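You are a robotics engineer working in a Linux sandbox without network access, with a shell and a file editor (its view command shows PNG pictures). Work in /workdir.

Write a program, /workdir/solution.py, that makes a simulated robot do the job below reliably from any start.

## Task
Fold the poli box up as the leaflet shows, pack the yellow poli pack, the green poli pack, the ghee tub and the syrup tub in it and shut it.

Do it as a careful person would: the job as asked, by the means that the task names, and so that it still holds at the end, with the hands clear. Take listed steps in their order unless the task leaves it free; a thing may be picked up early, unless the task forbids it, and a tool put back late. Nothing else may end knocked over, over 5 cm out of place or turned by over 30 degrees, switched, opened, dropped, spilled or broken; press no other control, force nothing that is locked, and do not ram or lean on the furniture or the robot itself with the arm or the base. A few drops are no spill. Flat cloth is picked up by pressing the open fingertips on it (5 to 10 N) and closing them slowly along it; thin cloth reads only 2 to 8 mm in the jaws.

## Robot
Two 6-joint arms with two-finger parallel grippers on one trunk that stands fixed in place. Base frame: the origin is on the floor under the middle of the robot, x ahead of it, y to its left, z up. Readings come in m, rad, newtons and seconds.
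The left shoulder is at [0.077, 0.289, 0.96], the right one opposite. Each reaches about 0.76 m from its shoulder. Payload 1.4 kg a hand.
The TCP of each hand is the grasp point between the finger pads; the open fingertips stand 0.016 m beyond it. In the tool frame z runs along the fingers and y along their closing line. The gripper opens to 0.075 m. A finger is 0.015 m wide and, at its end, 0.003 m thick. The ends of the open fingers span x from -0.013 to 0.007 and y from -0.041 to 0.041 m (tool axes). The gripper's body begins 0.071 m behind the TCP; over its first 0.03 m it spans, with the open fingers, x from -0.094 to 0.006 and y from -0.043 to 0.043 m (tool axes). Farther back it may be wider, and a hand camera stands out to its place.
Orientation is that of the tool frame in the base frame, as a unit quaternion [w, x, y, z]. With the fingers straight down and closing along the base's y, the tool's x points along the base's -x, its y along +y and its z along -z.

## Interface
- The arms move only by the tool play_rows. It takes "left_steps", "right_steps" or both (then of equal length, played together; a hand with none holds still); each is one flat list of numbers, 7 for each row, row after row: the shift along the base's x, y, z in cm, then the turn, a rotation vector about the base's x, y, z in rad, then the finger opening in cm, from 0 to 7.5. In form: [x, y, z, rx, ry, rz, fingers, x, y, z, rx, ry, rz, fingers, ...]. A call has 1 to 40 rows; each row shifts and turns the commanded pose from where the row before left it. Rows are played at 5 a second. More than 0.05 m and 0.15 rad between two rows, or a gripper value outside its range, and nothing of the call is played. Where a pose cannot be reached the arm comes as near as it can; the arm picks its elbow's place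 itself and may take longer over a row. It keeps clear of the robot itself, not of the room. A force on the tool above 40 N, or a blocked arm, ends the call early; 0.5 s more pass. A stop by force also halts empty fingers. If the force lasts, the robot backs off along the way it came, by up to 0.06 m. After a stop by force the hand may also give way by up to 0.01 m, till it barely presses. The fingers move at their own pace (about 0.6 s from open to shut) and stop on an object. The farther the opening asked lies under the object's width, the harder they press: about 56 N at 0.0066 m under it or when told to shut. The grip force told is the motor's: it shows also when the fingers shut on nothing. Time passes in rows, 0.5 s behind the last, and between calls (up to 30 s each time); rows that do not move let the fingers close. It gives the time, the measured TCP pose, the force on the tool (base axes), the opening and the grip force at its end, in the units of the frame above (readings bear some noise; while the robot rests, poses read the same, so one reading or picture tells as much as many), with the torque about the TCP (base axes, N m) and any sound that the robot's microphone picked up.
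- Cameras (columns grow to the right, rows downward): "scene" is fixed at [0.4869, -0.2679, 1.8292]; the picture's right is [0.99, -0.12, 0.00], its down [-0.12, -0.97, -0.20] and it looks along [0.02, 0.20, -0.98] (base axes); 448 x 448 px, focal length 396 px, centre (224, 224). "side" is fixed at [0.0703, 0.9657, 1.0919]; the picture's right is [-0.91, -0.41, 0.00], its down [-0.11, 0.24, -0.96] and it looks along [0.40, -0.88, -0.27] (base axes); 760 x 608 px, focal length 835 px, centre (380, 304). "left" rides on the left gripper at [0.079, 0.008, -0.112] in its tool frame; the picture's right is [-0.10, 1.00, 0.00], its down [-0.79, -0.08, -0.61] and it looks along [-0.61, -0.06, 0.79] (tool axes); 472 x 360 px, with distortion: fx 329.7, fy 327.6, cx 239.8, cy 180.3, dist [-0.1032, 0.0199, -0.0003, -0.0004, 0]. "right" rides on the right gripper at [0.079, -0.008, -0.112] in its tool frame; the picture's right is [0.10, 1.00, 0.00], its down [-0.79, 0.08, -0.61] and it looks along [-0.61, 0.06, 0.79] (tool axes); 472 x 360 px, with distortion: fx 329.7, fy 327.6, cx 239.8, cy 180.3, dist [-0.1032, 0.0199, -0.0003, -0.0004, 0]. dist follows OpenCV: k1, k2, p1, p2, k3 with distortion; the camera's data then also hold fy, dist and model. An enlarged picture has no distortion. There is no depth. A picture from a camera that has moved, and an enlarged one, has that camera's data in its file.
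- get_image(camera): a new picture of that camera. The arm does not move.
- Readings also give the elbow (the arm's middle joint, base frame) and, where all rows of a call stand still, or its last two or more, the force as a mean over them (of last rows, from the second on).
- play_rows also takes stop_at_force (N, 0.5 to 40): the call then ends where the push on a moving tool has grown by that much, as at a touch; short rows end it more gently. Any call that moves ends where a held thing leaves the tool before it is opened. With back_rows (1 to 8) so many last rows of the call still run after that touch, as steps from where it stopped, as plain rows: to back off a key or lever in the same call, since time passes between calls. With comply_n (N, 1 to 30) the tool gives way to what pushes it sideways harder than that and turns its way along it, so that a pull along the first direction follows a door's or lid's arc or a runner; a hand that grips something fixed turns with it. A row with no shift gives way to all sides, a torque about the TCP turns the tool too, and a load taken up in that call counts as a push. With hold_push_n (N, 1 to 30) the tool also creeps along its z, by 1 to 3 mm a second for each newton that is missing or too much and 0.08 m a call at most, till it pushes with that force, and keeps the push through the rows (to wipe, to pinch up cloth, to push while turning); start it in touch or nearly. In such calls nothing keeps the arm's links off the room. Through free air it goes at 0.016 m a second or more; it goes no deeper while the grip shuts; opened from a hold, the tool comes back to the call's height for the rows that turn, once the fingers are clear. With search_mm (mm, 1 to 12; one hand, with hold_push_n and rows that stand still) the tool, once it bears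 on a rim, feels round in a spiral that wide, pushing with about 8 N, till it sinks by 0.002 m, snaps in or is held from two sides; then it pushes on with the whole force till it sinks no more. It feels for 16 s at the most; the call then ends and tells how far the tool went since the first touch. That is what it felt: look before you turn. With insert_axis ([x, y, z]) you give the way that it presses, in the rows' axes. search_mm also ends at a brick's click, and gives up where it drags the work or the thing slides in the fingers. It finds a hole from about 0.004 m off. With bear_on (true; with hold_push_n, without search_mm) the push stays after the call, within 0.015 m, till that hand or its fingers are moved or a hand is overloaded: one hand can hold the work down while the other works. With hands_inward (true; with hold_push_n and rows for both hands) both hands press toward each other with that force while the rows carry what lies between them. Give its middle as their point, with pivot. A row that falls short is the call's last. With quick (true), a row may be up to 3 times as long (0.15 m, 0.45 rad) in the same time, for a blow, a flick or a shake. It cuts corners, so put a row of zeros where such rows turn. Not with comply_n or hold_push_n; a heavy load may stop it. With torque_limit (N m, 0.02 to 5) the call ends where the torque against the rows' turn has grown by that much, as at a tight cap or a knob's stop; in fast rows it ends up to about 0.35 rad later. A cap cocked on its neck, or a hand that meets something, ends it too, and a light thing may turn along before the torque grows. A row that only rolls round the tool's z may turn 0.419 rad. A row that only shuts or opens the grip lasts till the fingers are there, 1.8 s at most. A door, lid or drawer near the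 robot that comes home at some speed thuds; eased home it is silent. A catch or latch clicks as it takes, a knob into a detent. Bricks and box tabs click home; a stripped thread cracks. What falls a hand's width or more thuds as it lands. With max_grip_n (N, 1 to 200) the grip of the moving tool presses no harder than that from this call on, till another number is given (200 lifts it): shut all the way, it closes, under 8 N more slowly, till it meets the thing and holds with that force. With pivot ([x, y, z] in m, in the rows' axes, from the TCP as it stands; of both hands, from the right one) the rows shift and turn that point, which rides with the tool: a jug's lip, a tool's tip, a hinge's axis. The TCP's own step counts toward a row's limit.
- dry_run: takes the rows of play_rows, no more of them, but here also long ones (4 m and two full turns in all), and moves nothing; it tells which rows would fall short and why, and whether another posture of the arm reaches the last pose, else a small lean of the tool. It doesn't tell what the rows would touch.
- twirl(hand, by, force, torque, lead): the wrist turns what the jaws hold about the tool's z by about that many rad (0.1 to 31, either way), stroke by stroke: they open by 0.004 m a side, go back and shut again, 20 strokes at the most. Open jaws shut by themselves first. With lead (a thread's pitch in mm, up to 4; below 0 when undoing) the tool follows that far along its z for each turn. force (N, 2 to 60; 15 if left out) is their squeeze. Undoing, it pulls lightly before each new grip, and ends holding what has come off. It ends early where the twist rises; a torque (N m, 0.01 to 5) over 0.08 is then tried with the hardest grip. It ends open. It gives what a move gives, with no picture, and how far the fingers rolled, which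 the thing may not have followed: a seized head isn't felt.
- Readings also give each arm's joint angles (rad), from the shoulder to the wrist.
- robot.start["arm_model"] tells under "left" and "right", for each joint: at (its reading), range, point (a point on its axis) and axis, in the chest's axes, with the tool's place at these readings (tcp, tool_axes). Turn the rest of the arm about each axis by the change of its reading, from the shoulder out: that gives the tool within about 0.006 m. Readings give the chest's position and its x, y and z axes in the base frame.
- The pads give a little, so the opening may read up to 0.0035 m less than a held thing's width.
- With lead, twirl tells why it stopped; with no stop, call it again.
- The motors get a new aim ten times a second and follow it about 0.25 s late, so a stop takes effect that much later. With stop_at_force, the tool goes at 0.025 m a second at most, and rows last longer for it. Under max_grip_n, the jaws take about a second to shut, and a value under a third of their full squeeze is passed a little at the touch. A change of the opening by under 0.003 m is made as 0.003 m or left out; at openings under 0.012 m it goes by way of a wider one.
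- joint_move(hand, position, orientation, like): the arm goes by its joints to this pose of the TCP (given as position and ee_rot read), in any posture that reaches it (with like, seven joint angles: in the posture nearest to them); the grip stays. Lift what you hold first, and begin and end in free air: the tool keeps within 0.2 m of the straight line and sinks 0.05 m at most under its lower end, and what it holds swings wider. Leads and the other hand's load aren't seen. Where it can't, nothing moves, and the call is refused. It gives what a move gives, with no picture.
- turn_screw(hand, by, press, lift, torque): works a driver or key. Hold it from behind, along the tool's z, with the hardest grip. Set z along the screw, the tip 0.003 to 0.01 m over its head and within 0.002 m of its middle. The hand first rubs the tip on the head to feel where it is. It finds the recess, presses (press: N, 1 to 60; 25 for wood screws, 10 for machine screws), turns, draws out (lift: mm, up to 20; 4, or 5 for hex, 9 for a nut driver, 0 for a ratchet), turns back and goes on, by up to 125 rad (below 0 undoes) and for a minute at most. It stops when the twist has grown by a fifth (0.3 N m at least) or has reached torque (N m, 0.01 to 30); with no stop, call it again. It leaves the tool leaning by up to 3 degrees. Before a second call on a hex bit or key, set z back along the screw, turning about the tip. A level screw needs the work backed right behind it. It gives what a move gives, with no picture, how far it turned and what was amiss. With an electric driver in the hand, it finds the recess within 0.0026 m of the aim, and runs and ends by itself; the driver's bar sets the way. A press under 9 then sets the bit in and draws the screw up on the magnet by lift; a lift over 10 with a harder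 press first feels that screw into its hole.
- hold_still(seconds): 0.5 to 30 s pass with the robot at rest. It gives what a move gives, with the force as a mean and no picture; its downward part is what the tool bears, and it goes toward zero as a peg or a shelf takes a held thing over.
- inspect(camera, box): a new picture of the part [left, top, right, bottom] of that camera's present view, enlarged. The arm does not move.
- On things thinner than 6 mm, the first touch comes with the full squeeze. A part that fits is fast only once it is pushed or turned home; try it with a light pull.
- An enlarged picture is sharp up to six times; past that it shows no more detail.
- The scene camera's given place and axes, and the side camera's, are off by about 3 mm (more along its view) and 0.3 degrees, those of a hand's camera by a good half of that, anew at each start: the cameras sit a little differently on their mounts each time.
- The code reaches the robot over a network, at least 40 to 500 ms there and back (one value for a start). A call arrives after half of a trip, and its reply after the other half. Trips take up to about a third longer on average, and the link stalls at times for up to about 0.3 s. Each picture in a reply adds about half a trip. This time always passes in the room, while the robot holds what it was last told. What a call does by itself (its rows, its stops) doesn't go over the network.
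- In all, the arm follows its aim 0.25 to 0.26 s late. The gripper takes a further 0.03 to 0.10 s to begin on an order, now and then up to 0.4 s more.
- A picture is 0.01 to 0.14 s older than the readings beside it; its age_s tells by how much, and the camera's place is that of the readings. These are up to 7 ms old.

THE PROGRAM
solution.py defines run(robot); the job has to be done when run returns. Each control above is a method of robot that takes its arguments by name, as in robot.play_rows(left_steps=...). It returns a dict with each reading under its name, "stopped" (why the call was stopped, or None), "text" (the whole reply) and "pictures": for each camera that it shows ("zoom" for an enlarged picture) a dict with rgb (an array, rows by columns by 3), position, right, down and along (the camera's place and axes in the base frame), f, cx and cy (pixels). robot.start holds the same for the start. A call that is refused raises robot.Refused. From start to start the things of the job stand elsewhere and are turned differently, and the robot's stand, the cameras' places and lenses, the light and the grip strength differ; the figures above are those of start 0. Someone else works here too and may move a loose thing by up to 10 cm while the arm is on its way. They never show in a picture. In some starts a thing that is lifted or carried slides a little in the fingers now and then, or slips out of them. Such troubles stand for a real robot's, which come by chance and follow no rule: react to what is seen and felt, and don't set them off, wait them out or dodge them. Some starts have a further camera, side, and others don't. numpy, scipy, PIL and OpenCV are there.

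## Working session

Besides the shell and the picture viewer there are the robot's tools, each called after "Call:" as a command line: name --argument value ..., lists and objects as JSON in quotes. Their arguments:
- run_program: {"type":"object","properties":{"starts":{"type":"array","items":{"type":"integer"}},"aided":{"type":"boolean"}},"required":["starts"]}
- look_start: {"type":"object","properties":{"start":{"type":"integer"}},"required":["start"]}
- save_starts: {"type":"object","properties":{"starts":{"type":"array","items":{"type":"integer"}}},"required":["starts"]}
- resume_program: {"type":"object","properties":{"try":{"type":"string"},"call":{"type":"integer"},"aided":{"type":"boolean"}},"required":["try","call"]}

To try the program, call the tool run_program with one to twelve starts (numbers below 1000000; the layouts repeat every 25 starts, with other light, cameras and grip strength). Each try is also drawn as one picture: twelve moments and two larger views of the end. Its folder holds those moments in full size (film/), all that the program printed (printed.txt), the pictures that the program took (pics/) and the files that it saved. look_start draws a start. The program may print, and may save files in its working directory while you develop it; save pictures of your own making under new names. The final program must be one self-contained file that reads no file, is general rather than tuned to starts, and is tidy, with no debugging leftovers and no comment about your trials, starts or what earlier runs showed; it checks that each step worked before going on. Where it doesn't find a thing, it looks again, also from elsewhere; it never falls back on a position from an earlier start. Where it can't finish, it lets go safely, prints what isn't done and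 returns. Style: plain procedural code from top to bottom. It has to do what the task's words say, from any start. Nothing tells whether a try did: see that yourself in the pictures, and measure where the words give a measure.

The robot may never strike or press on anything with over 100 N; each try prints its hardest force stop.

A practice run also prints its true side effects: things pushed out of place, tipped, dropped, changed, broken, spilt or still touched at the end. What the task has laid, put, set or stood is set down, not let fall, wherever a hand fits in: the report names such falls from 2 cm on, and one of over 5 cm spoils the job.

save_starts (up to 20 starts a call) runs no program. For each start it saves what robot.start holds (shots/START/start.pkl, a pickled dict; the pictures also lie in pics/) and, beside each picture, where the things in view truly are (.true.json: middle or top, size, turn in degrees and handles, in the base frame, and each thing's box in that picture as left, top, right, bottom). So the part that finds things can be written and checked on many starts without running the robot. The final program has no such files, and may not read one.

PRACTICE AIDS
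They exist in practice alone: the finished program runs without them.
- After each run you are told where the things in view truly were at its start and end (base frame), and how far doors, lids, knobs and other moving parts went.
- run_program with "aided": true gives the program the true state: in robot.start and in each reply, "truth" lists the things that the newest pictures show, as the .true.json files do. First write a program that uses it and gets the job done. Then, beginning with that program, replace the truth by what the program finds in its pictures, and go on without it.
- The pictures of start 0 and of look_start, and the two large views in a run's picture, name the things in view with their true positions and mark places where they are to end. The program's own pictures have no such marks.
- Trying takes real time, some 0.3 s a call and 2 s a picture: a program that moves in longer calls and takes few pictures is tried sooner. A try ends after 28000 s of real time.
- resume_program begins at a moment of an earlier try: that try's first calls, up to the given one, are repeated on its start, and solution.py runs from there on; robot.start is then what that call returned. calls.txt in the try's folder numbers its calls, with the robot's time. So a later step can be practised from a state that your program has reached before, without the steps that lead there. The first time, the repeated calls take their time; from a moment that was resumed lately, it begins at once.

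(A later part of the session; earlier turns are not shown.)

```bash
cd /workdir; cat dev/10_geom.py dev/20_arm.py dev/50_fold.py
```

```text
import re

import cv2
import numpy as np
from scipy import ndimage, sparse
from scipy.sparse.csgraph import dijkstra
from scipy.spatial.transform import Rotation

MM = 0.001
HANDS = ("left", "right")
EX, EY, EZ = np.eye(3)
TABLE = 0.74
DOWN = np.diag([-1.0, 1.0, -1.0])
S = {}  # all that is known of the robot and the room


class Trouble(Exception):
    """The job cannot go on."""


class Setback(Exception):
    """A step has gone wrong, and may be tried again."""


# ---------------------------------------------------------------- geometry

def unit(v):
    return np.asarray(v, float) / np.linalg.norm(v)


def rot(v):
    return cv2.Rodrigues(np.asarray(v, float))[0]


def turn(axis, degrees):
    return rot(np.asarray(axis, float) * (degrees * np.pi / 180))


def cross(a, b):
    return a[..., [1, 2, 0]] * b[..., [2, 0, 1]] - a[..., [2, 0, 1]] * b[..., [1, 2, 0]]


def rotvec(R):
    return Rotation.from_matrix(R).as_rotvec()


def from_quat(q):
    return Rotation.from_quat([q[1], q[2], q[3], q[0]]).as_matrix()


# ---------------------------------------------------------------- the blank
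# Box frame: X across, Y from the front wall to the lid, Z up from the table; lengths in mm.

CARD = 3.0


def mirrored(points):
    return [(-x, y) for x, y in points[::-1]]


def both_halves(points):
    return points + mirrored(points)


SIDE = [(91.5, -94), (139.6, -94), (139.6, 94), (91.5, 94)]
FRONT_EAR = [(94.8, -93.3), (94.8, -153), (127.5, -153), (137.7, -133), (137.7, -93.3)]
BACK_EAR = [(137.7, 93.3), (137.7, 128.5), (127.5, 148.3), (94.8, 148.3), (94.8, 93.3)]
WING = [(87, 151), (95, 153), (103, 158.5), (111, 167), (119, 179.5), (127, 195), (127, 305.4), (87, 321)]
# name: parent, point on the crease, axis of folding, outline (anticlockwise)
PANELS = {
    "base": (None, (0, 96.5), -EX, both_halves([(91.5, -96.5), (91.5, 96.5)])),
    "left side": ("base", (-91.5, 0), EY, mirrored(SIDE)),
    "right side": ("base", (91.5, 0), -EY, SIDE),
    "left front ear": ("left side", (0, -93.3), -EX, mirrored(FRONT_EAR)),
    "right front ear": ("right side", (0, -93.3), -EX, FRONT_EAR),
    "left back ear": ("left side", (0, 93.3), EX, mirrored(BACK_EAR)),
    "right back ear": ("right side", (0, 93.3), EX, BACK_EAR),
    "front wall": ("base", (0, -96.5), -EX, both_halves([(92.9, -144.5), (92.9, -96.5)])),
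    "wall top": ("front wall", (0, -144.5), -EX, both_halves([(88.6, -151.5), (89, -144.5)])),
    "inner wall": ("wall top", (0, -151.5), -EX, both_halves(
        [(32.5, -198), (34, -201), (66, -201), (67.5, -198), (85.8, -198), (88.6, -151.5)])),
    "back wall": ("base", (0, 96.5), EX, both_halves([(91.5, 96.5), (91.5, 144.6)])),
    "lid": ("back wall", (0, 144.6), EX, both_halves([(87, 144.6), (87, 327.6)])),
    "left lid wing": ("lid", (-87, 0), EY, mirrored(WING)),
    "right lid wing": ("lid", (87, 0), -EY, WING),
    "lid flap": ("lid", (0, 327.6), EX, both_halves([(82, 327.6), (70.6, 367.5)])),
}
SIDES, WINGS = ("left side", "right side"), ("left lid wing", "right lid wing")
EARS = [name for name in PANELS if name.endswith("ear")]
FRONT, BACK = ("front wall", "wall top", "inner wall"), ("back wall", "lid")
SLOTS = [[(x - 18.5, -92.7), (x - 18.5, -88), (x + 18.5, -88), (x + 18.5, -92.7)] for x in (-50.5, 50.5)]


def panel_frames(angles):
    """For each panel (R, t), which takes its points from the flat blank to the folded box."""
    frames = {}
    for name, (parent, point, axis, _) in PANELS.items():
        R, t = frames.get(parent, (np.eye(3), np.zeros(3)))
        M, p = turn(axis, angles[name]), np.array([*point, CARD / 2])
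        p[1] *= -1 if name == "base" and angles[name] < 0 else 1  # the base tips over its back crease or its front one
        frames[name] = (R @ M, R @ (p - M @ p) + t)
    return frames


def to_world(points, box=None):
    x, y, z, yaw = S["box"] if box is None else box
    return np.asarray(points, float) * MM @ rot(EZ * yaw).T + [x, y, z]


def to_box(points):
    return (np.asarray(points, float) - S["box"][:3]) @ box_axes() / MM


def box_axes():
    return rot(EZ * S["box"][3])


def along_outline(outline, step):
    """Points along a polygon and the outward normals there."""
    points, normals = [], []
    outline = np.array(outline, float)
    for a, b in zip(outline, np.roll(outline, -1, 0)):
        length = np.linalg.norm(b - a)
        if length > 6:
            n = max(1, int(length / step))
            points += [a + (b - a) * (k + 0.5) / n for k in range(n)]
            normals += [np.array([b[1] - a[1], a[0] - b[0]]) / length] * n
    return np.array(points), np.array(normals)


def within(outline, points):
    shape = np.array(outline, np.float32)
    return np.array([cv2.pointPolygonTest(shape, (float(x), float(y)), False) >= 0 for x, y in points])


def flat_edges():
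    """Points and normals along the cut edges of the flat blank."""
    points, normals = [], []
    for _, _, _, outline in PANELS.values():
        p, n = along_outline(outline, 4)
        free = ~np.any([within(panel[3], p + n) for panel in PANELS.values()], 0)
        points.append(p[free])
        normals.append(n[free])
    for slot in SLOTS:
        p, n = along_outline(slot, 2)
        points.append(p)
        normals.append(n)
    points, normals = np.vstack(points), np.vstack(normals)
    return np.c_[points, np.full(len(points), CARD)], np.c_[normals, np.zeros(len(points))]


# ---------------------------------------------------------------- the arms
# A pose is (place of the TCP, tool axes, opening in mm, force and moment that the tool exerts), all as they truly are.

JOINTS = [0, 1, 3, 4, 5, 6]
TIP = 16.0  # mm from the TCP to the fingertips
UPPER_ARM, FOREARM, WRIST_LENGTH, ELBOW_OFFSET = 0.264, 0.2523, 0.074, 0.24
WRIST = np.array([-0.044, 0.0, -0.1663])  # where the last two axes meet, in the tool frame
LINK_WEIGHTS = np.array([0.0, 13.7, 9.8, 4.4, 3.9, 6.9])
STIFFNESS = np.array([80.0, 80.0, 80.0, 10.0, 10.0, 10.0])
FRICTION = np.radians(0.22)  # how far a joint trails its command
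LOAD_FLEX = np.radians([0, 0.01, 0.1, 0.6, 0.6, 0])  # how far a link gives beyond its motor, per N m
MOST_GIVE = 0.1  # with its command much farther off than this, an arm counts as blocked
NO_LOAD = np.zeros(6)
# An arm's errors: joint offsets, joint flex per N m, shift and turn of the camera on the hand, tilt and shift of the foot.
AS_READ = np.zeros(23)
ARM_GUESS = np.r_[np.radians([0, -0.15, 0.2, 0, 0, 0, 0, 0.05, 0.03, 0.62, 0.9, 0]), 0, 0, 0.001, 0, 0, 0, 0, -0.012, 0, 0, 0.001]
ARM_DOUBT = np.r_[np.radians([0.45, 0.25, 0.35, 2, 1.5, 2, 1e-3, 0.02, 0.08, 0.12, 0.2, 1e-3]),
                  0.001, 0.0013, 0.0025, 0.002, 0.002, 0.002, 0.004, 0.004, 0.007, 0.003, 0.002]


def mount(hand, cal):
    """The place and axes of an arm's foot, and the sense in which its upright joints turn."""
    cal = S["cal"][hand] if cal is None else cal
    return S["feet"][hand][0] + cal[20:], rot([cal[18], cal[19], 0]), S["feet"][hand][1]


def forward(hand, q, cal=None):
    """The tool's place and axes, and the joints' points and axes, at one or many sets of joint angles."""
    foot, M, side = mount(hand, cal)
    ahead, left, up = M.T
    yaw, lean, bend, pitch, sway, roll = np.moveaxis(q, -1, 0)[..., None]
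    h, a = np.cos(yaw) * ahead + np.sin(side * yaw) * left, np.cos(yaw) * left - np.sin(side * yaw) * ahead
    pitch = lean + bend + pitch
    upper, fore, d = (np.sin(t) * h + np.cos(t) * up for t in (lean, lean + bend - ELBOW_OFFSET, pitch))
    n = np.sin(pitch) * up - np.cos(pitch) * h
    z = np.sin(sway) * d + side * np.cos(sway) * a
    y = np.sin(sway) * a - side * np.cos(sway) * d
    c, s = np.cos(roll), np.sin(side * roll)
    R = np.stack([s * y - c * n, c * y + s * n, z], -1)
    points = foot + np.cumsum(np.stack([0 * h, 0.02 * h, UPPER_ARM * upper, FOREARM * fore, WRIST_LENGTH * d, 0 * h], -2), -2)
    return points[..., 5, :] - R @ WRIST, R, points, np.stack([side * up + 0 * h, a, a, a, -side * n, side * z], -2)


def inverse(hand, p, R, cal=None):
    """Joint angles for one or many tool poses, and the room (rad) left to the joints' ends."""
    foot, M, side = mount(hand, cal)
    wrist, R = (p + R @ WRIST - foot) @ M, M.T @ R
    z, h = R[..., 2], wrist * [1, 1, 0]
    h /= np.linalg.norm(h, axis=-1, keepdims=True)
    a = cross(EZ, h)
    pitch = np.arctan2((z * h).sum(-1), z[..., 2]) % (2 * np.pi)
    d = np.sin(pitch)[..., None] * h + np.cos(pitch)[..., None] * EZ
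    v = wrist - WRIST_LENGTH * d - 0.02 * h
    span = np.linalg.norm(v, axis=-1)
    lean = np.arctan2((v * h).sum(-1), v[..., 2]) - np.arccos(
        np.clip((span ** 2 + UPPER_ARM ** 2 - FOREARM ** 2) / (2 * span * UPPER_ARM), -1, 1))
    bend = np.arccos(np.clip((span ** 2 - UPPER_ARM ** 2 - FOREARM ** 2) / (2 * UPPER_ARM * FOREARM), -1, 1))
    n = cross(d, a)
    roll = np.arctan2((R[..., 1] * n).sum(-1), -(R[..., 0] * n).sum(-1))
    q = np.stack([side * np.arctan2(h[..., 1], h[..., 0]), lean, bend + ELBOW_OFFSET, pitch - lean - bend - ELBOW_OFFSET,
                  np.pi / 2 - side * np.arcsin(np.clip((z * a).sum(-1), -1, 1)), side * roll], -1)
    return q, np.minimum(joint_room(hand, q - (S["cal"][hand] if cal is None else cal)[:6]), (UPPER_ARM + FOREARM - span) * 8)


def joint_room(hand, q):
    return np.minimum(q - S["ranges"][hand][:, 0], S["ranges"][hand][:, 1] - q).min(-1)


def jacobian(hand, q):
    p, _, points, axes = forward(hand, q)
    return np.concatenate([cross(axes, p[..., None, :] - points), axes], -1)


def joint_errors(hand, q, load=NO_LOAD, cal=None):
    """By how much the joints truly stand beyond their readings."""
    cal = S["cal"][hand] if cal is None else cal
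    p, R, points, axes = forward(hand, q, cal)
    centres = np.vstack([(points[:4] + points[1:5]) / 2, points[5] + np.outer([0.035, 0.065], R[:, 2])])
    moments = np.cumsum((centres * LINK_WEIGHTS[:, None])[::-1], 0)[::-1]
    weights = np.cumsum(LINK_WEIGHTS[::-1])[::-1]
    torques = (np.cross(moments - points * weights[:, None], -EZ) * axes).sum(1)
    return cal[:6] + cal[6:12] * torques - LOAD_FLEX * (np.c_[np.cross(axes, p - points), axes] @ load)


def joints(hand):
    return np.array(S["reply"][hand + "_joint angles"])[JOINTS]


def read_pose(hand):
    return np.array(S["reply"][hand + "_position"]), from_quat(S["reply"][hand + "_ee_rot"])


def gap(hand):
    return S["reply"][hand + "_finger_gap"] / MM


def felt(hand):
    """The force and moment that the tool exerts, from how far the joints stay behind their commands."""
    q = joints(hand)
    J = jacobian(hand, q)
    torques = STIFFNESS * (inverse(hand, *S["sent"][hand], AS_READ)[0] - q - S["lead"][hand])
    scale = np.diag([1, 1, 1, 0.05, 0.05, 0.05]) * 20
    A = J @ scale / (STIFFNESS * FRICTION)[:, None]
    return scale @ np.linalg.solve(A.T @ A + np.eye(6), A.T @ (torques / (STIFFNESS * FRICTION)))


def true_pose(hand):
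    q = joints(hand)
    return forward(hand, q + joint_errors(hand, q, felt(hand)))[:2]


def rebase(hand):
    """Take up the robot's own view that the hand is commanded to where it stands."""
    S["sent"][hand], S["lead"][hand] = read_pose(hand), np.zeros(6)
    S["aim"][hand] = (*true_pose(hand), S["aim"].get(hand, (0, 0, 75.0))[2], NO_LOAD)
    S["unsure"].add(hand)


def begin(robot):
    start = robot.start
    S.update(robot=robot, reply=start, feet={}, ranges={}, cal={"scene": np.zeros(6)}, aim={}, sent={}, lead={}, unsure=set(),
             clicks=0, alarms=0, room={}, paper={}, sights=[], angles=dict.fromkeys(PANELS, 0.0), goods={}, packed=[], quarters=(0, 1, 3))
    for hand in HANDS:
        model = start["arm_model"][hand]
        S["feet"][hand] = np.add(start["chest position"], [*model["point"][0][:2], 0]), model["axis"][0][2]
        S["ranges"][hand] = np.array(model["range"])[JOINTS]
        S["cal"][hand] = ARM_GUESS.copy()
        rebase(hand)


def between(a, b, s):
    """The pose at the fraction s of the way from a to b."""
    return a[0] + (b[0] - a[0]) * s, rot(rotvec(b[1] @ a[1].T) * s) @ a[1], a[2] + (b[2] - a[2]) * s, a[3] + (b[3] - a[3]) * s


def line(a, b, step=35.0, rows=1):
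    """Rows from pose a to pose b, at most step mm apart."""
    angle = np.linalg.norm(rotvec(b[1] @ a[1].T))
    n = int(np.ceil(max(rows, np.linalg.norm(b[0] - a[0]) / (step * MM), angle / min(0.12, step * 0.012),
                        np.linalg.norm(b[3][:3] - a[3][:3]) / 1.5)))
    return [between(a, b, (k + 1) / n) for k in range(n)]


def rows_for(hand, poses):
    """The rows that take a hand through poses, allowing for its errors, its softness and its friction."""
    (p0, R0), rows = S["sent"][hand], []
    q = inverse(hand, *S["aim"][hand][:2])[0]
    for p, R, opening, load in poses:
        before, q = q, inverse(hand, p, R)[0]
        S["lead"][hand] = np.clip(S["lead"][hand] + 2 * (q - before), -FRICTION, FRICTION)
        give = jacobian(hand, q) @ load / STIFFNESS
        share = min(1.0, MOST_GIVE / (np.linalg.norm(forward(hand, q + give)[0] - p) + 1e-9))
        command = q - joint_errors(hand, q, load * share) + give * share + S["lead"][hand]
        p, R = forward(hand, np.clip(command, S["ranges"][hand][:, 0] + [0, 0, 0.3, 0, 0, 0], S["ranges"][hand][:, 1]), AS_READ)[:2]
        shift, spin = p - p0, rotvec(R @ R0.T)
        shift *= min(1.0, 0.049 / (np.linalg.norm(shift) + 1e-9))
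        spin *= min(1.0, 0.148 / (np.linalg.norm(spin) + 1e-9))
        rows += [*(shift * 100), *spin, np.clip(opening / 10, 0, 7.5)]
        p0, R0 = p0 + shift, rot(spin) @ R0
    S["sent"][hand], S["aim"][hand] = (p0, R0), poses[-1]
    return [float(v) for v in rows]


def play(paths, carrying=False, **options):
    """Move the hands through poses, one a row. A move that is cut short is a setback."""
    count, first = max(len(path) for path in paths.values()), 0
    while first < count:
        rows = range(first, min(first + 40, count))
        steps = {hand + "_steps": rows_for(hand, [path[min(k, len(path) - 1)] for k in rows]) for hand, path in paths.items()}
        reply = S["reply"] = S["robot"].play_rows(**steps, **options)
        S["clicks"] += sum(line.count("click") for line in reply["text"].splitlines() if line.startswith("heard"))
        first += len(rows)
        if reply["stopped"] or "hand out of reach" in reply["text"]:
            for hand in paths:
                rebase(hand)
            row = re.search(r"stopped in row (\d+).*left the tool", reply["text"])
            short = np.array(re.findall(r"short by ([\d.]+) m and ([\d.]+) rad", reply["text"]), float)
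            if row and not carrying:
                first = rows[0] + int(row[1])
            elif reply["stopped"] or not len(short) or (short > [0.005, 0.07]).any():
                raise Setback(reply["stopped"] or "a pose was out of reach")


def move(hand, *poses, step=35.0, rows=1, **options):
    path, last = [], S["aim"][hand]
    for pose in poses:
        path += line(last, pose, step, rows)
        last = pose
    play({hand: path}, **options)


def tool(point, axes, opening, at=(0, 0, TIP), force=(0, 0, 0), moment=(0, 0, 0)):
    """The pose that has the tool's point `at` (mm) at `point` and exerts a force there; all else in the box frame."""
    B, arm = box_axes(), axes @ np.asarray(at, float)
    load = np.r_[B @ force, B @ (cross(arm * MM, np.asarray(force)) + moment)]
    return to_world(np.asarray(point, float) - arm), B @ axes, float(opening), load


def heading(hand, p):
    v = p - S["feet"][hand][0]
    return np.degrees(np.arctan2(v[1], v[0]))


def pose_at(hand, q, opening):
    return (*forward(hand, q)[:2], opening, NO_LOAD)


def swing(hand, q0, q1, opening):
    """Rows that turn the joints evenly from q0 to q1."""
    way = np.linalg.norm(forward(hand, q0)[0] - forward(hand, q1)[0])
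    n = int(np.ceil(max(way / 0.03, np.abs(q1 - q0).sum() / 0.16, np.abs(q1 - q0).max() / 0.1, 1)))
    return [pose_at(hand, q0 + (q1 - q0) * (k + 1) / n, opening) for k in range(n)]


def displaced(pose, by):
    return (pose[0] + by, *pose[1:])


def shut(pose):
    return (*pose[:2], 0.0, NO_LOAD)


def raised(pose, height):
    return pose[0] + EZ * max(0.0, TABLE + height * MM - pose[0][2]), pose[1], pose[2], NO_LOAD


# ---------------------------------------------------------------- folding

TORQUE = 1.6  # what a crease needs to go on folding, N mm for each mm of its length
OVERFOLD = 152.0  # folded this far, a crease comes back to about a right angle


def springs_back_to(angle):
    return max(0.0, 0.62 * (angle - 13))


def on_panel(name, point, angle=None):
    """Where a point of the flat blank is now, or would be with its panel at this angle."""
    point = np.asarray(point, float)
    while name != "base":
        parent, hinge, axis, _ = PANELS[name]
        hinge = np.array([*hinge, CARD / 2])
        point = turn(axis, S["angles"][name] if angle is None else angle) @ (point - hinge) + hinge
        name, angle = parent, None
    return point


def facing(out, flip):
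    """Tool axes with the fingers straight down, closing along a direction."""
    return np.array([cross(flip * out, -EZ), flip * out, -EZ]).T


def pad_corner(axes, side, opening):
    """The lowest corner of a finger's pad, in the tool frame."""
    return np.array([np.clip(-60 * axes[2, 0], -6.3, 6.3), side * opening / 2, TIP])


def holds_at(places, press, push=(0, 0, 0)):
    """A function that gives the options for pressing the blank on the table with shut fingers, at places (cost, x, y)."""
    tilts = ((0, 0), (15, -15), (15, 15), (22, 0), (32, -15), (32, 15), (35, 0), (46, 0))
    costs, heights, leans = (np.array(column) for column in zip(*(
        (tilt / 12 + abs(sway) / 15 + abs(roll) / 60, CARD + 2 + tilt / 15, turn(EY, -tilt) @ turn(EX, sway) @ turn(EZ, roll) @ DOWN)
        for tilt, sway in tilts for roll in (-90, -45, 0, 45, 90))))

    def options():
        found, force = [], box_axes() @ push - EZ * press
        for hand in HANDS:
            for cost, x, y in places:
                axes = turn(EZ, heading(hand, to_world([x, y, 0]))) @ leans
                arms = axes[:, :, 2] * TIP * MM
                poses = zip(to_world([x, y, 0]) + np.outer(heights * MM, EZ) - arms, axes, 0 * costs, np.c_[force + 0 * arms, cross(arms, force)])
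                found += [(cost + more, hand, [pose], (press, 0.65, 0)) for more, pose in zip(costs, poses)]
        return found

    return options


def take_hold(hold):
    _, hand, (pose,), (press, *_) = hold
    loose = (*pose[:3], NO_LOAD)
    travel(hand, displaced(loose, EZ * 0.012), 90, "box")
    move(hand, loose, loaded(pose, -EZ * press), step=4)


def loaded(pose, force):
    """The pose with a force (base frame) at the fingertips."""
    return (*pose[:3], np.r_[force, np.cross(pose[1][:, 2] * TIP * MM, force)])


def work(hand, poses, hold, step=5.0):
    """Move one hand while the other holds the blank down and against its push."""
    path, last = [], S["aim"][hand]
    for pose in poses:
        path += line(last, pose, step)
        last = pose
    held = [loaded(hold[2][0], -hold[3][1] * pose[3][:3] * [1, 1, 0] - EZ * hold[3][0]) for pose in path]
    play({hand: path, hold[1]: held})


def pinch_and_turn(hand, strokes, hold, dwell=0.0):
    come, fold, back, go = strokes
    if hold:
        take_hold(hold)
    travel(hand, come[0], 80, None if hold else "box")
    move(hand, come[1], step=8)
    play({hand: [come[2]] * 4})
    if not 0.8 < gap(hand) < 7:
        raise Setback("the pinch missed")
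    move(hand, *fold, step=10)
    if dwell:
        S["reply"] = S["robot"].hold_still(seconds=dwell)
    move(hand, *back, step=10)
    play({hand: [go[0]] * 3})
    move(hand, go[1], step=12)


def roll_and_hold(hand, strokes, hold):
    """A crease that is held folded for a while springs back less."""
    pinch_and_turn(hand, strokes, hold, 5.0)


def attempt(job, action, expected, good=50):
    """Do a job once, get the hands clear, and see how near the panels have come to the angles that are expected."""
    try:
        (_, hand, _, strokes), hold = ready(job, good)
        action(hand, strokes, hold)
        park(hand)
        park(other(hand))
    except Setback as reason:
        recover(reason)
    look_at("box", expected)


def handiest(names, least, job):
    """One after the other, the panel that is easiest to work on of those that do not yet rest at the least angle."""
    failures = dict.fromkeys(names, 0)
    for tries in range(4 * len(names) + 4):
        left = [name for name in names if S["angles"][name] < least - min(6, 2 * (tries // len(names)))]
        if not left:
            return
        name = max(left, key=lambda name: (-failures[name], plan(*job(name))[0])) if left[1:] else left[0]
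        before = S["angles"][name]
        yield name
        failures[name] += S["angles"][name] < before + 15
    raise Trouble("the " + left[0] + " will not stay folded")
```

```bash
cd /workdir; cat dev/90_dbg.py; cat dev/57_lid.py; tmp/P runs/093*/log.txt | head -60; ls runs/093*
```

```text
import pickle, time, zlib, sys, traceback
np.set_printoptions(precision=1, suppress=True, linewidth=200)
DBG = dict(q=None, truth=[], T={}, n=0, t0=time.time(), keep=True)
class Counter:
    def __init__(s, r, n=0): s.r = r; s.n = n; s.start = getattr(r, "start", None); s.Refused = getattr(r, "Refused", None)
    def __getattr__(s, k):
        def f(**kw):
            s.n += 1
            s.last = getattr(s.r, k)(**kw)
            odd = [l for l in s.last['text'].split('\n') if l and not l.startswith(('left_', 'right_', 'chest', 't:', 'left joints', 'right joints', 'stops so far'))]
            if odd and k in ('play_rows', 'hold_still', 'joint_move'):
                print('   >>', s.n, '/'.join(f.name for f in traceback.extract_stack()[-3:-7:-1]), [l[:150] for l in odd])
            if s.last.get('pictures'): DBG['truth'] = s.last.get('truth', [])
            return s.last
        return f
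def slim(): return {k: v for k, v in S.items() if k != 'robot'}
def save(tag):
    if DBG['keep']: open(f'state_{S["robot"].n}.pkz', 'wb').write(zlib.compress(pickle.dumps((slim(), S['robot'].n)), 1))
    print('@%d %s t=%.0f real=%.0f' % (S['robot'].n, tag, S['reply'].get('t', 0), time.time() - DBG['t0']))
def unz(path): return pickle.loads(zlib.decompress(open(path, 'rb').read()))
def load(robot, path):
    d, n = unz(path); S.update(d); S['robot'] = Counter(robot, n); S['edges'] = box_edges()
AB = lambda n: ''.join(w[0] for w in n.split()).upper()
def ang(A=None): return ' '.join('%s=%.0f' % (AB(k), v) for k, v in (A or S['angles']).items() if abs(v) > .5)
def desc(o):
    if o is None: return None
    p, R = o[2][min(1, len(o[2]) - 1)][:2]; q = inverse(o[1], p, R)[0]
    return '%s c%.0f %s t%d r%d' % (o[1][0], o[0], to_box(p + R[:, 2] * .016).round().astype(int).tolist(), np.degrees(np.arccos(-R[2, 2])), np.degrees(q[5]))
def lag(h):
    p, R = true_pose(h)[:2]; a = S['aim'][h]; B = box_axes()
    return 'lag %s F %s' % (((p + R[:, 2] * .016 - a[0] - a[1][:, 2] * .016) @ B / MM).round().astype(int), (felt(h)[:3] @ B).round().astype(int))
def bx(b): return np.round(b * [1000, 1000, 0, 57.3])[[0, 1, 3]].astype(int).tolist()
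def side(at=(0, 0, 40), size=0.3):
    if 'side' not in S['robot'].start['pictures'] and 'side' not in S: return
    c = camera_of(S.setdefault('side', S['robot'].start['pictures'].get('side'))); P = to_world(at); u = project(c, P); s = size / 2 * c['f'] / ((P - c['position']) @ c['axes'][:, 2])
    H, W = c['rgb'].shape[:2]; s = min(s, H / 2 - 1); u = np.clip(u, s, [W - s, H - s])
    return S['robot'].inspect(camera='side', box=[int(u[0] - s), int(u[1] - s), int(u[0] + s), int(u[1] + s)])
def wrap(name):
    def deco(f):
        old = globals()[name]
        def g(*a, **k): return f(old, *a, **k)
        g.__name__ = name; globals()[name] = g
    return deco
@wrap('track_box')
def _(f, *a): DBG['q'] = f(*a); return DBG['q']
@wrap('locate')
def _(f, *a): r = f(*a); DBG['q'] = r[1]; return r
@wrap('fit_blank')
def _(f, *a): r = f(*a); print('%.2f' % r[2], end=' '); return r
@wrap('solve_calibration')
def _(f):
    r = f()
    if len(r) > 9: DBG['miss'] = np.round(r).astype(int).tolist()
    return r
@wrap('calibrate')
def _(f, *a): r = f(*a); print('\ncal', r, DBG.get('miss'), bx(S['box']), 'z %.1f' % (S['box'][2] * 1000)); return r
@wrap('measure')
def _(f, name, cam, reach, spin, expected={}):
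    start, A = place_of(name).copy(), dict(S['angles']); small = {k: pickle.loads(pickle.dumps(S[k])) for k in ('box', 'angles', 'goods', 'tray', 'paper', 'room', 'cal', 'feet', 'packed')}
    t = time.process_time(); ok = f(name, cam, reach, spin, expected); T = DBG['truth']; p = place_of(name)
    if DBG['keep']: open(f'm_{S["robot"].n}_{AB(name)}.pkz', 'wb').write(zlib.compress(pickle.dumps((small, name, cam, reach, spin, expected, T)), 1))
    s = '    see %s #%d%s%s q%.2f %s d%s' % (AB(name) if name in GOODS else name, S['robot'].n, ' ' + cam['hand'] if 'hand' in cam else '', ' WIDE' * (reach > .1), DBG['q'], '' if ok else 'NO', bx(p - start))
    own = [t for t in T if t['name'] == ('poli box' if name == 'box' else 'poli pack' if 'pack' in name else name)]
    if own:
        t = min(own, key=lambda t: np.linalg.norm(t['centre'][:2] - p[:2])); e = p - np.r_[t['centre'], np.radians(t['yaw'])]
        e[3] = (e[3] + np.pi / 2) % np.pi - np.pi / 2; s += ' err%s' % bx(e) + (' tilt%d' % t['tilt'] if t.get('tilt') else '')
    if name == 'box':
        now = {t['name'][9:]: t['now'] for t in T if 'now' in t}
        s += ' ' + ' '.join('%s=%.0f%s' % (AB(k), v, '(%.0f)' % now[k] if k in now else '') for k, v in S['angles'].items() if k in expected or abs(v - A[k]) > 3 or abs(v - now.get(k, v)) > 4)
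    print(s); return ok
@wrap('ready')
def _(f, *a): t = time.process_time(); w, h = f(*a); print('  ready', bx(S['box']), 'merit %.0f' % DBG['m'], desc(w), desc(h), 'cpu %.0f' % (time.process_time() - t)); return w, h
@wrap('plan')
def _(f, *a): r = f(*a); DBG['m'] = r[0]; return r
@wrap('attempt')
def _(f, job, action, expected, *a): print(action.__name__, ang(expected) if expected else ''); f(job, action, expected, *a); save('done')
@wrap('slide')
def _(f, name, path): print('  slide', name, bx(S[name]), '->', None if path is None else bx(path[-1])); f(name, path)
@wrap('pack_one')
def _(f, name, pick, place): print('pack', name, desc(pick), desc(place), pick[3], place[3]); f(name, pick, place)
for _k, _f in list(STEPS.items()):
    def _g(_f=_f, _k=_k): print('==', _k); globals()[_f.__name__](); save('stage ' + _k)
    STEPS[_k] = _g
_run = run
@wrap('move')
def _(f, hand, *a, **k):
    if DBG['keep'] and sys._getframe(2).f_code.co_name == 'drag' and len(a) > 2 and a[0][3].any():
        f(hand, *a[:-2], **k); print('      drag', lag(hand)); a = a[-2:]
    f(hand, *a, **k)
@wrap('work')
def _(f, hand, *a): f(hand, *a); print('      work', lag(hand)) if 'sent' in S and DBG['keep'] else 0
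def run(robot):
    sys.stdout = open('log.txt', 'w', buffering=1)
    try: _run(Counter(robot))
    except Exception: traceback.print_exc(file=sys.stdout)
    print('END', S['robot'].n, 'real %.0f' % (time.time() - DBG['t0']), ang())
def resume(robot, path, first, last=None):
    sys.stdout = open('log.txt', 'w', buffering=1)
    load(robot, path); names = list(STEPS)
    try:
        for k in names[first:last]: STEPS[k]()
        if last is None: let_go(); tray_home()
    except Exception: traceback.print_exc(file=sys.stdout)
    print('END', S['robot'].n, ang())
def peek(tag, *hands):
    r = S['reply']; now = {}
    for h in hands:
        T = S['robot'].get_image(camera=h).get('truth', []); now.update({t['name'][9:]: t['now'] for t in T if 'now' in t})
        b = [t for t in T if t['name'] == 'poli box']
        if b: now['box'] = (to_box(np.array(b[0]['centre'])).round().astype(int).tolist(), round((b[0]['yaw'] - np.degrees(S['box'][3]) + 90) % 180 - 90), b[0].get('tilt', 0))
    print('  peek', tag, '#%d' % S['robot'].n, ' '.join('%s gap %.1f f %.0f %s' % (h[0], gap(h), r[h + '_finger_force'], lag(h)) for h in hands), '|', ' '.join('%s=%s' % (AB(k), round(v) if k != 'box' else v) for k, v in now.items()))


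def lid_state(total):
    """How the back wall and the lid share a push that brings the lid to this angle from the table."""
    wall, lid = S["angles"]["back wall"], S["angles"]["lid"]
    first = min(1.0, (total - wall - lid) / (90 - wall + 11 + 0.6 * lid))
    return {"back wall": wall + (90 - wall) * first, "lid": total - wall - (90 - wall) * first}


def on_lid(x, length, state):
    """A point on the outside of the lid, so far from its crease, and the way in which it is pushed shut."""
    R, t = panel_frames({**S["angles"], **state})["lid"]
    return R @ [x, 144.6 + length, 0] + t, R[:, 2]


def lid_stroke(x, axes, totals):
    """The shut fingers take the lid by its end and push it over."""
    def pose(total, share, off=0.0):
        length = np.interp(total, (90, 150), (195, 120)) if total > 90 else 223
        point, normal = on_lid(x, length, lid_state(total))
        tip = point + axes[:, 2] * 28 * (total <= 90) + EY * (5 + off)
        return tool(tip, axes, 0, force=normal * share * TORQUE * 180 / length)

    rest = S["angles"]["back wall"] + S["angles"]["lid"]
    return [pose(totals[0], 0, 25)] + [pose(a, 0.8) for a in totals[1:]], [pose(a, 0.3) for a in totals[-2:3:-1]] + [pose(65, 0, 30)]


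def lid_job(end=130):
    totals = np.linspace(S["angles"]["back wall"] + S["angles"]["lid"], end, 9)
    works = []
    for x in (-50, 0, 50):
        for roll in range(0, 360, 45):
            for lean in (-30, 0, 30):
                for tilt in (0, 20):
                    strokes = lid_stroke(x, turn(EX, -tilt) @ turn(EY, lean) @ turn(EZ, roll) @ DOWN, totals)
                    works += [(abs(lean) / 6 + abs(x) / 25 + tilt / 10, hand, strokes[0], strokes) for hand in HANDS]
    states = [lid_state(a) for a in totals]
    places = [(abs(x) / 30, x, y) for x in (-40, 0, 40) for y in (-50, -30, -10)]
    return works, sweeping(states, ("lid", "lid flap")), holds_at(places, 12), sweeping(states), *states[::2]


def roll_stroke(name, tip, way, flip, end, yielding={}):
    """The fingers take a panel and turn it about its crease; the panels that bear it give way to the angles given."""
    rest, last = S["angles"][name], springs_back_to(end)

    def state(angle, share):
        return {name: angle, **{k: S["angles"][k] + (v - S["angles"][k]) * share for k, v in yielding.items()}}

    def pose(angle, share=0.0, opening=0.0, back=0.0):
        return pinching(name, tip, way, flip, opening, back, **state(angle, share))

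    fold, back = np.linspace((rest, 0), (end, 1), 13)[1:], np.linspace((end, 1), (last, 0), 7)[1:]
    strokes = ([pose(rest, 0, 45, 40), pose(rest, 0, 45), pose(rest)], [pose(*a) for a in fold], [pose(*a) for a in back],
               [pose(last, 0, 25), pose(last, 0, 25, 40)])
    return strokes, strokes[0][:2] + strokes[1][1::2] + strokes[3][1:], [state(*a) for a in [(rest, 0)] * 2 + [*fold[1::2], (last, 0)]]


def base_places():
    return [(0, x, y) for x in (-50, 0, 50) for y in (-55, -20, 20)]


def wing_job(name, end=164):
    sx, works = np.sign(PANELS[name][1][0]), []
    for lean in (6, 12, 18):
        strokes, keys, states = roll_stroke(name, (sx * 119, 294), -90 - sx * lean, -sx, end)
        works += [(abs(lean - 12) / 3, hand, keys, strokes) for hand in HANDS]
    return works, sweeping(states, (name, "lid"), ("lid flap",)), holds_at(base_places(), 10), sweeping(states), *states[::3]


def flap_job(end=95):
    works = []
    for x in (-40, 0, 40):
        for flip in (-1, 1):
            for lean in (-30, -15, 0, 15, 30):
                strokes, keys, states = roll_stroke("lid flap", (x, 344), lean - 90, flip, end, {"back wall": S["angles"]["back wall"] - 15})
                works += [(abs(lean) / 6 + abs(x) / 25, hand, keys, strokes) for hand in HANDS]
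    return works, sweeping(states, ("lid flap", "lid")), holds_at(base_places(), 10), sweeping(states), *states[::3]


def push_lid(hand, strokes, hold):
    push, back = strokes
    take_hold(hold)
    travel(hand, push[0], 110)
    work(hand, push[1:] + back, hold, 10)


def fold_lid():
    for name in handiest(["back wall"], 14, None):
        attempt(lambda: tilt_job(name, 70), pinch_and_turn, {name: 22.0, "lid": 0.0})
    for name in handiest(["back wall"], 32, None):
        attempt(lid_job, push_lid, {name: 40.0, "lid": 16.0}, 42)
    for name in handiest(WINGS, 89, wing_job):
        attempt(lambda: wing_job(name), roll_and_hold, {name: 93.0, "lid flap": -7.0})
    for name in handiest(["lid flap"], 43, None):
        attempt(flap_job, pinch_and_turn, {name: 50.0})
shut_lid BW=88 L=93 LF=87
 slide box [451, -16, 35] -> [471, -16, 45]
 see box #444 q0.96 d[2, 2, -1] err[-1, 0, 1] 
 ready [473, -13, 45] merit 41 r c10 [0, 129, 189] t20 r4 l c4 [15, 103, 38] t26 r87 cpu 6
 peek #454 r lag [ 0 -2 -4] F [-2 1 -1] l lag [1 1 1] F [-4 5 0] | LF=46 BW=90 L=73 B=([1, -1, 1], -1, 0)
 peek #457 r lag [-3 -4 -7] F [3 0 0] l lag [ 1 0 -2] F [-2 1 1] | LF=48 BW=90 L=74 B=([1, -1, 1], -1, 0)
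 peek #460 r lag [-3 -9 -4] F [ 1 5 -2] l lag [ 0 2 -3] F [ 0 -4 1] | LF=56 BW=88 L=75 B=([0, 0, 1], 0, 0)
 peek #463 r lag [-3 -3 4] F [ 5 5 -3] l lag [-1 5 -4] F [-1 -4 1] | BW=89 LF=122 L=68 B=([3, -6, 1], -1, 0)
 peek #466 r lag [-7 18 4] F [ 5 4 -3] l lag [ 5 -11 0] F [-4 -1 1] | L=68 BW=84 LF=137 B=([1, -19, 1], -4, 0)
 peek #469 r lag [-10 34 9] F [ 3 4 -5] l lag [ 10 -21 3] F [-2 -4 2] | L=71 BW=85 LF=138 B=([2, -18, 1], -4, 0)
 peek #472 r lag [-10 46 17] F [ 4 3 -6] l lag [ 15 -30 5] F [-2 -3 2] | L=74 BW=85 LF=138 B=([2, -18, 1], -4, 0)
 peek #475 r lag [-11 36 20] F [ 5 -3 -9] l lag [2 0 2] F [-3 2 -1] | L=67 BW=86 LF=138 B=([-1, -20, 2], -6, 0)
 peek #478 r lag [-11 52 16] F [ -1 -1 -10] l lag [0 1 2] F [-1 1 -1] | L=60 BW=90 LF=138 B=([-2, -21, 2], -6, 0)
 peek #481 r lag [-12 51 24] F [ -3 0 -15] l lag [0 1 2] F [-2 2 -1] | L=60 BW=89 LF=138 B=([-3, -22, 2], -7, 0)
 peek #484 r lag [-11 55 30] F [ -4 1 -20] l lag [ 2 -3 2] F [-4 5 0] | L=66 BW=84 LF=138 B=([-4, -23, 1], -7, 0)
 peek #487 r lag [-4 11 -3] F [ 1 -1 -1] l lag [1 1 1] F [-3 3 0] | L=55 LF=130 BW=90 B=([1, -63, 1], -3, 0)
 peek #490 r lag [-6 11 -3] F [ 3 -1 -1] l lag [ 3 -6 2] F [-2 2 0] | L=60 LF=130 BW=87 B=([1, -63, 1], -3, 0)
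 peek #493 r lag [-7 15 -3] F [ 4 -1 -1] l lag [ 8 -20 7] F [-1 -1 0] | L=65 LF=130 BW=83 B=([2, -57, 1], -2, 0)
 peek #496 r lag [-7 35 -4] F [ 3 -1 -1] l lag [ 11 -35 13] F [-1 -1 0] | L=68 BW=84 LF=128 B=([2, -26, 1], 0, 0)
 peek #499 r lag [-7 40 -3] F [ 3 1 -1] l lag [ 12 -40 16] F [ 1 -4 0] | L=69 BW=84 LF=129 B=([0, -21, 1], -1, 0)
 peek #502 r lag [-4 44 7] F [-3 4 -4] l lag [ 12 -42 18] F [ 1 -4 -1] | L=70 BW=84 LF=130 B=([0, -21, 1], -1, 0)
 peek #505 r lag [-5 49 12] F [ 6 0 -4] l lag [ 12 -45 20] F [-1 -2 -1] | L=74 BW=85 LF=138 B=([0, -21, 1], -1, 0)
 peek #508 r lag [-7 35 19] F [ 3 -2 -8] l lag [1 0 1] F [-3 4 0] | L=64 BW=89 LF=138 B=([0, -21, 1], -1, 0)
 peek #511 r lag [-6 52 17] F [ 3 -4 -9] l lag [0 2 1] F [-2 2 -1] | L=60 BW=90 LF=138 B=([0, -21, 1], -1, 0)
 peek #514 r lag [-6 51 25] F [ 7 -5 -13] l lag [1 2 2] F [-2 1 -1] | L=58 BW=90 LF=138 B=([0, -21, 1], -1, 0)
 peek #517 r lag [-5 52 33] F [ 8 -4 -18] l lag [1 0 1] F [-1 1 -1] | L=61 BW=88 LF=138 B=([0, -21, 1], -1, 0)
 peek #520 r lag [-3 9 -3] F [ 8 -5 1] l lag [-1 2 1] F [-1 2 -1] | L=56 LF=130 BW=90 B=([3, -64, 1], 1, 0)
 peek #523 r lag [-4 10 -3] F [ 5 -3 0] l lag [ 2 -5 3] F [-3 4 -1] | L=61 LF=130 BW=86 B=([3, -64, 1], 1, 0)
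 peek #526 r lag [-5 12 -3] F [ 0 2 -2] l lag [ 7 -20 5] F [-3 2 1] | L=65 LF=129 BW=83 B=([3, -57, 1], 1, 0)
 peek #529 r lag [-8 32 -4] F [ 1 1 -1] l lag [ 13 -36 13] F [-5 3 0] | L=68 BW=84 LF=129 B=([2, -27, 1], 1, 0)
 peek #532 r lag [-9 36 -3] F [ 3 2 -1] l lag [ 14 -42 18] F [-2 0 0] | L=68 BW=84 LF=128 B=([2, -24, 1], 1, 0)
 peek #535 r lag [-6 41 7] F [ 6 1 -3] l lag [ 13 -44 19] F [-2 -1 -1] | L=70 BW=84 LF=130 B=([1, -23, 1], 1, 0)
 peek #538 r lag [-5 47 12] F [ 5 1 -4] l lag [ 14 -46 22] F [-1 -1 -1] | L=74 BW=85 LF=138 B=([1, -22, 1], 0, 0)
 peek #541 r lag [-7 33 19] F [-1 0 -9] l lag [ 1 -2 2] F [-3 4 -1] | L=65 BW=88 LF=138 B=([1, -22, 1], 0, 0)
 peek #544 r lag [-6 51 16] F [ 4 -4 -9] l lag [1 1 3] F [-1 0 -1] | L=60 BW=90 LF=138 B=([1, -22, 1], 0, 0)
 peek #547 r lag [-7 50 24] F [ 7 -4 -13] l lag [1 1 2] F [-1 1 -1] | L=58 BW=90 LF=138 B=([0, -23, 1], 0, 0)
 peek #550 r lag [-6 48 33] F [ -1 0 -20] l lag [ 1 -1 2] F [-4 5 -1] | L=59 BW=90 LF=138 B=([0, -23, 1], 0, 0)
 see box #555 q0.64 d[15, -17, -1] err[-42, 40, 0] BW=53 L=51 LF=66
@555 done t=1739 real=146
calls.txt
film
film.png
log.txt
m_444_B.pkz
m_555_B.pkz
pics
printed.txt
solution.py
state_555.pkz
```

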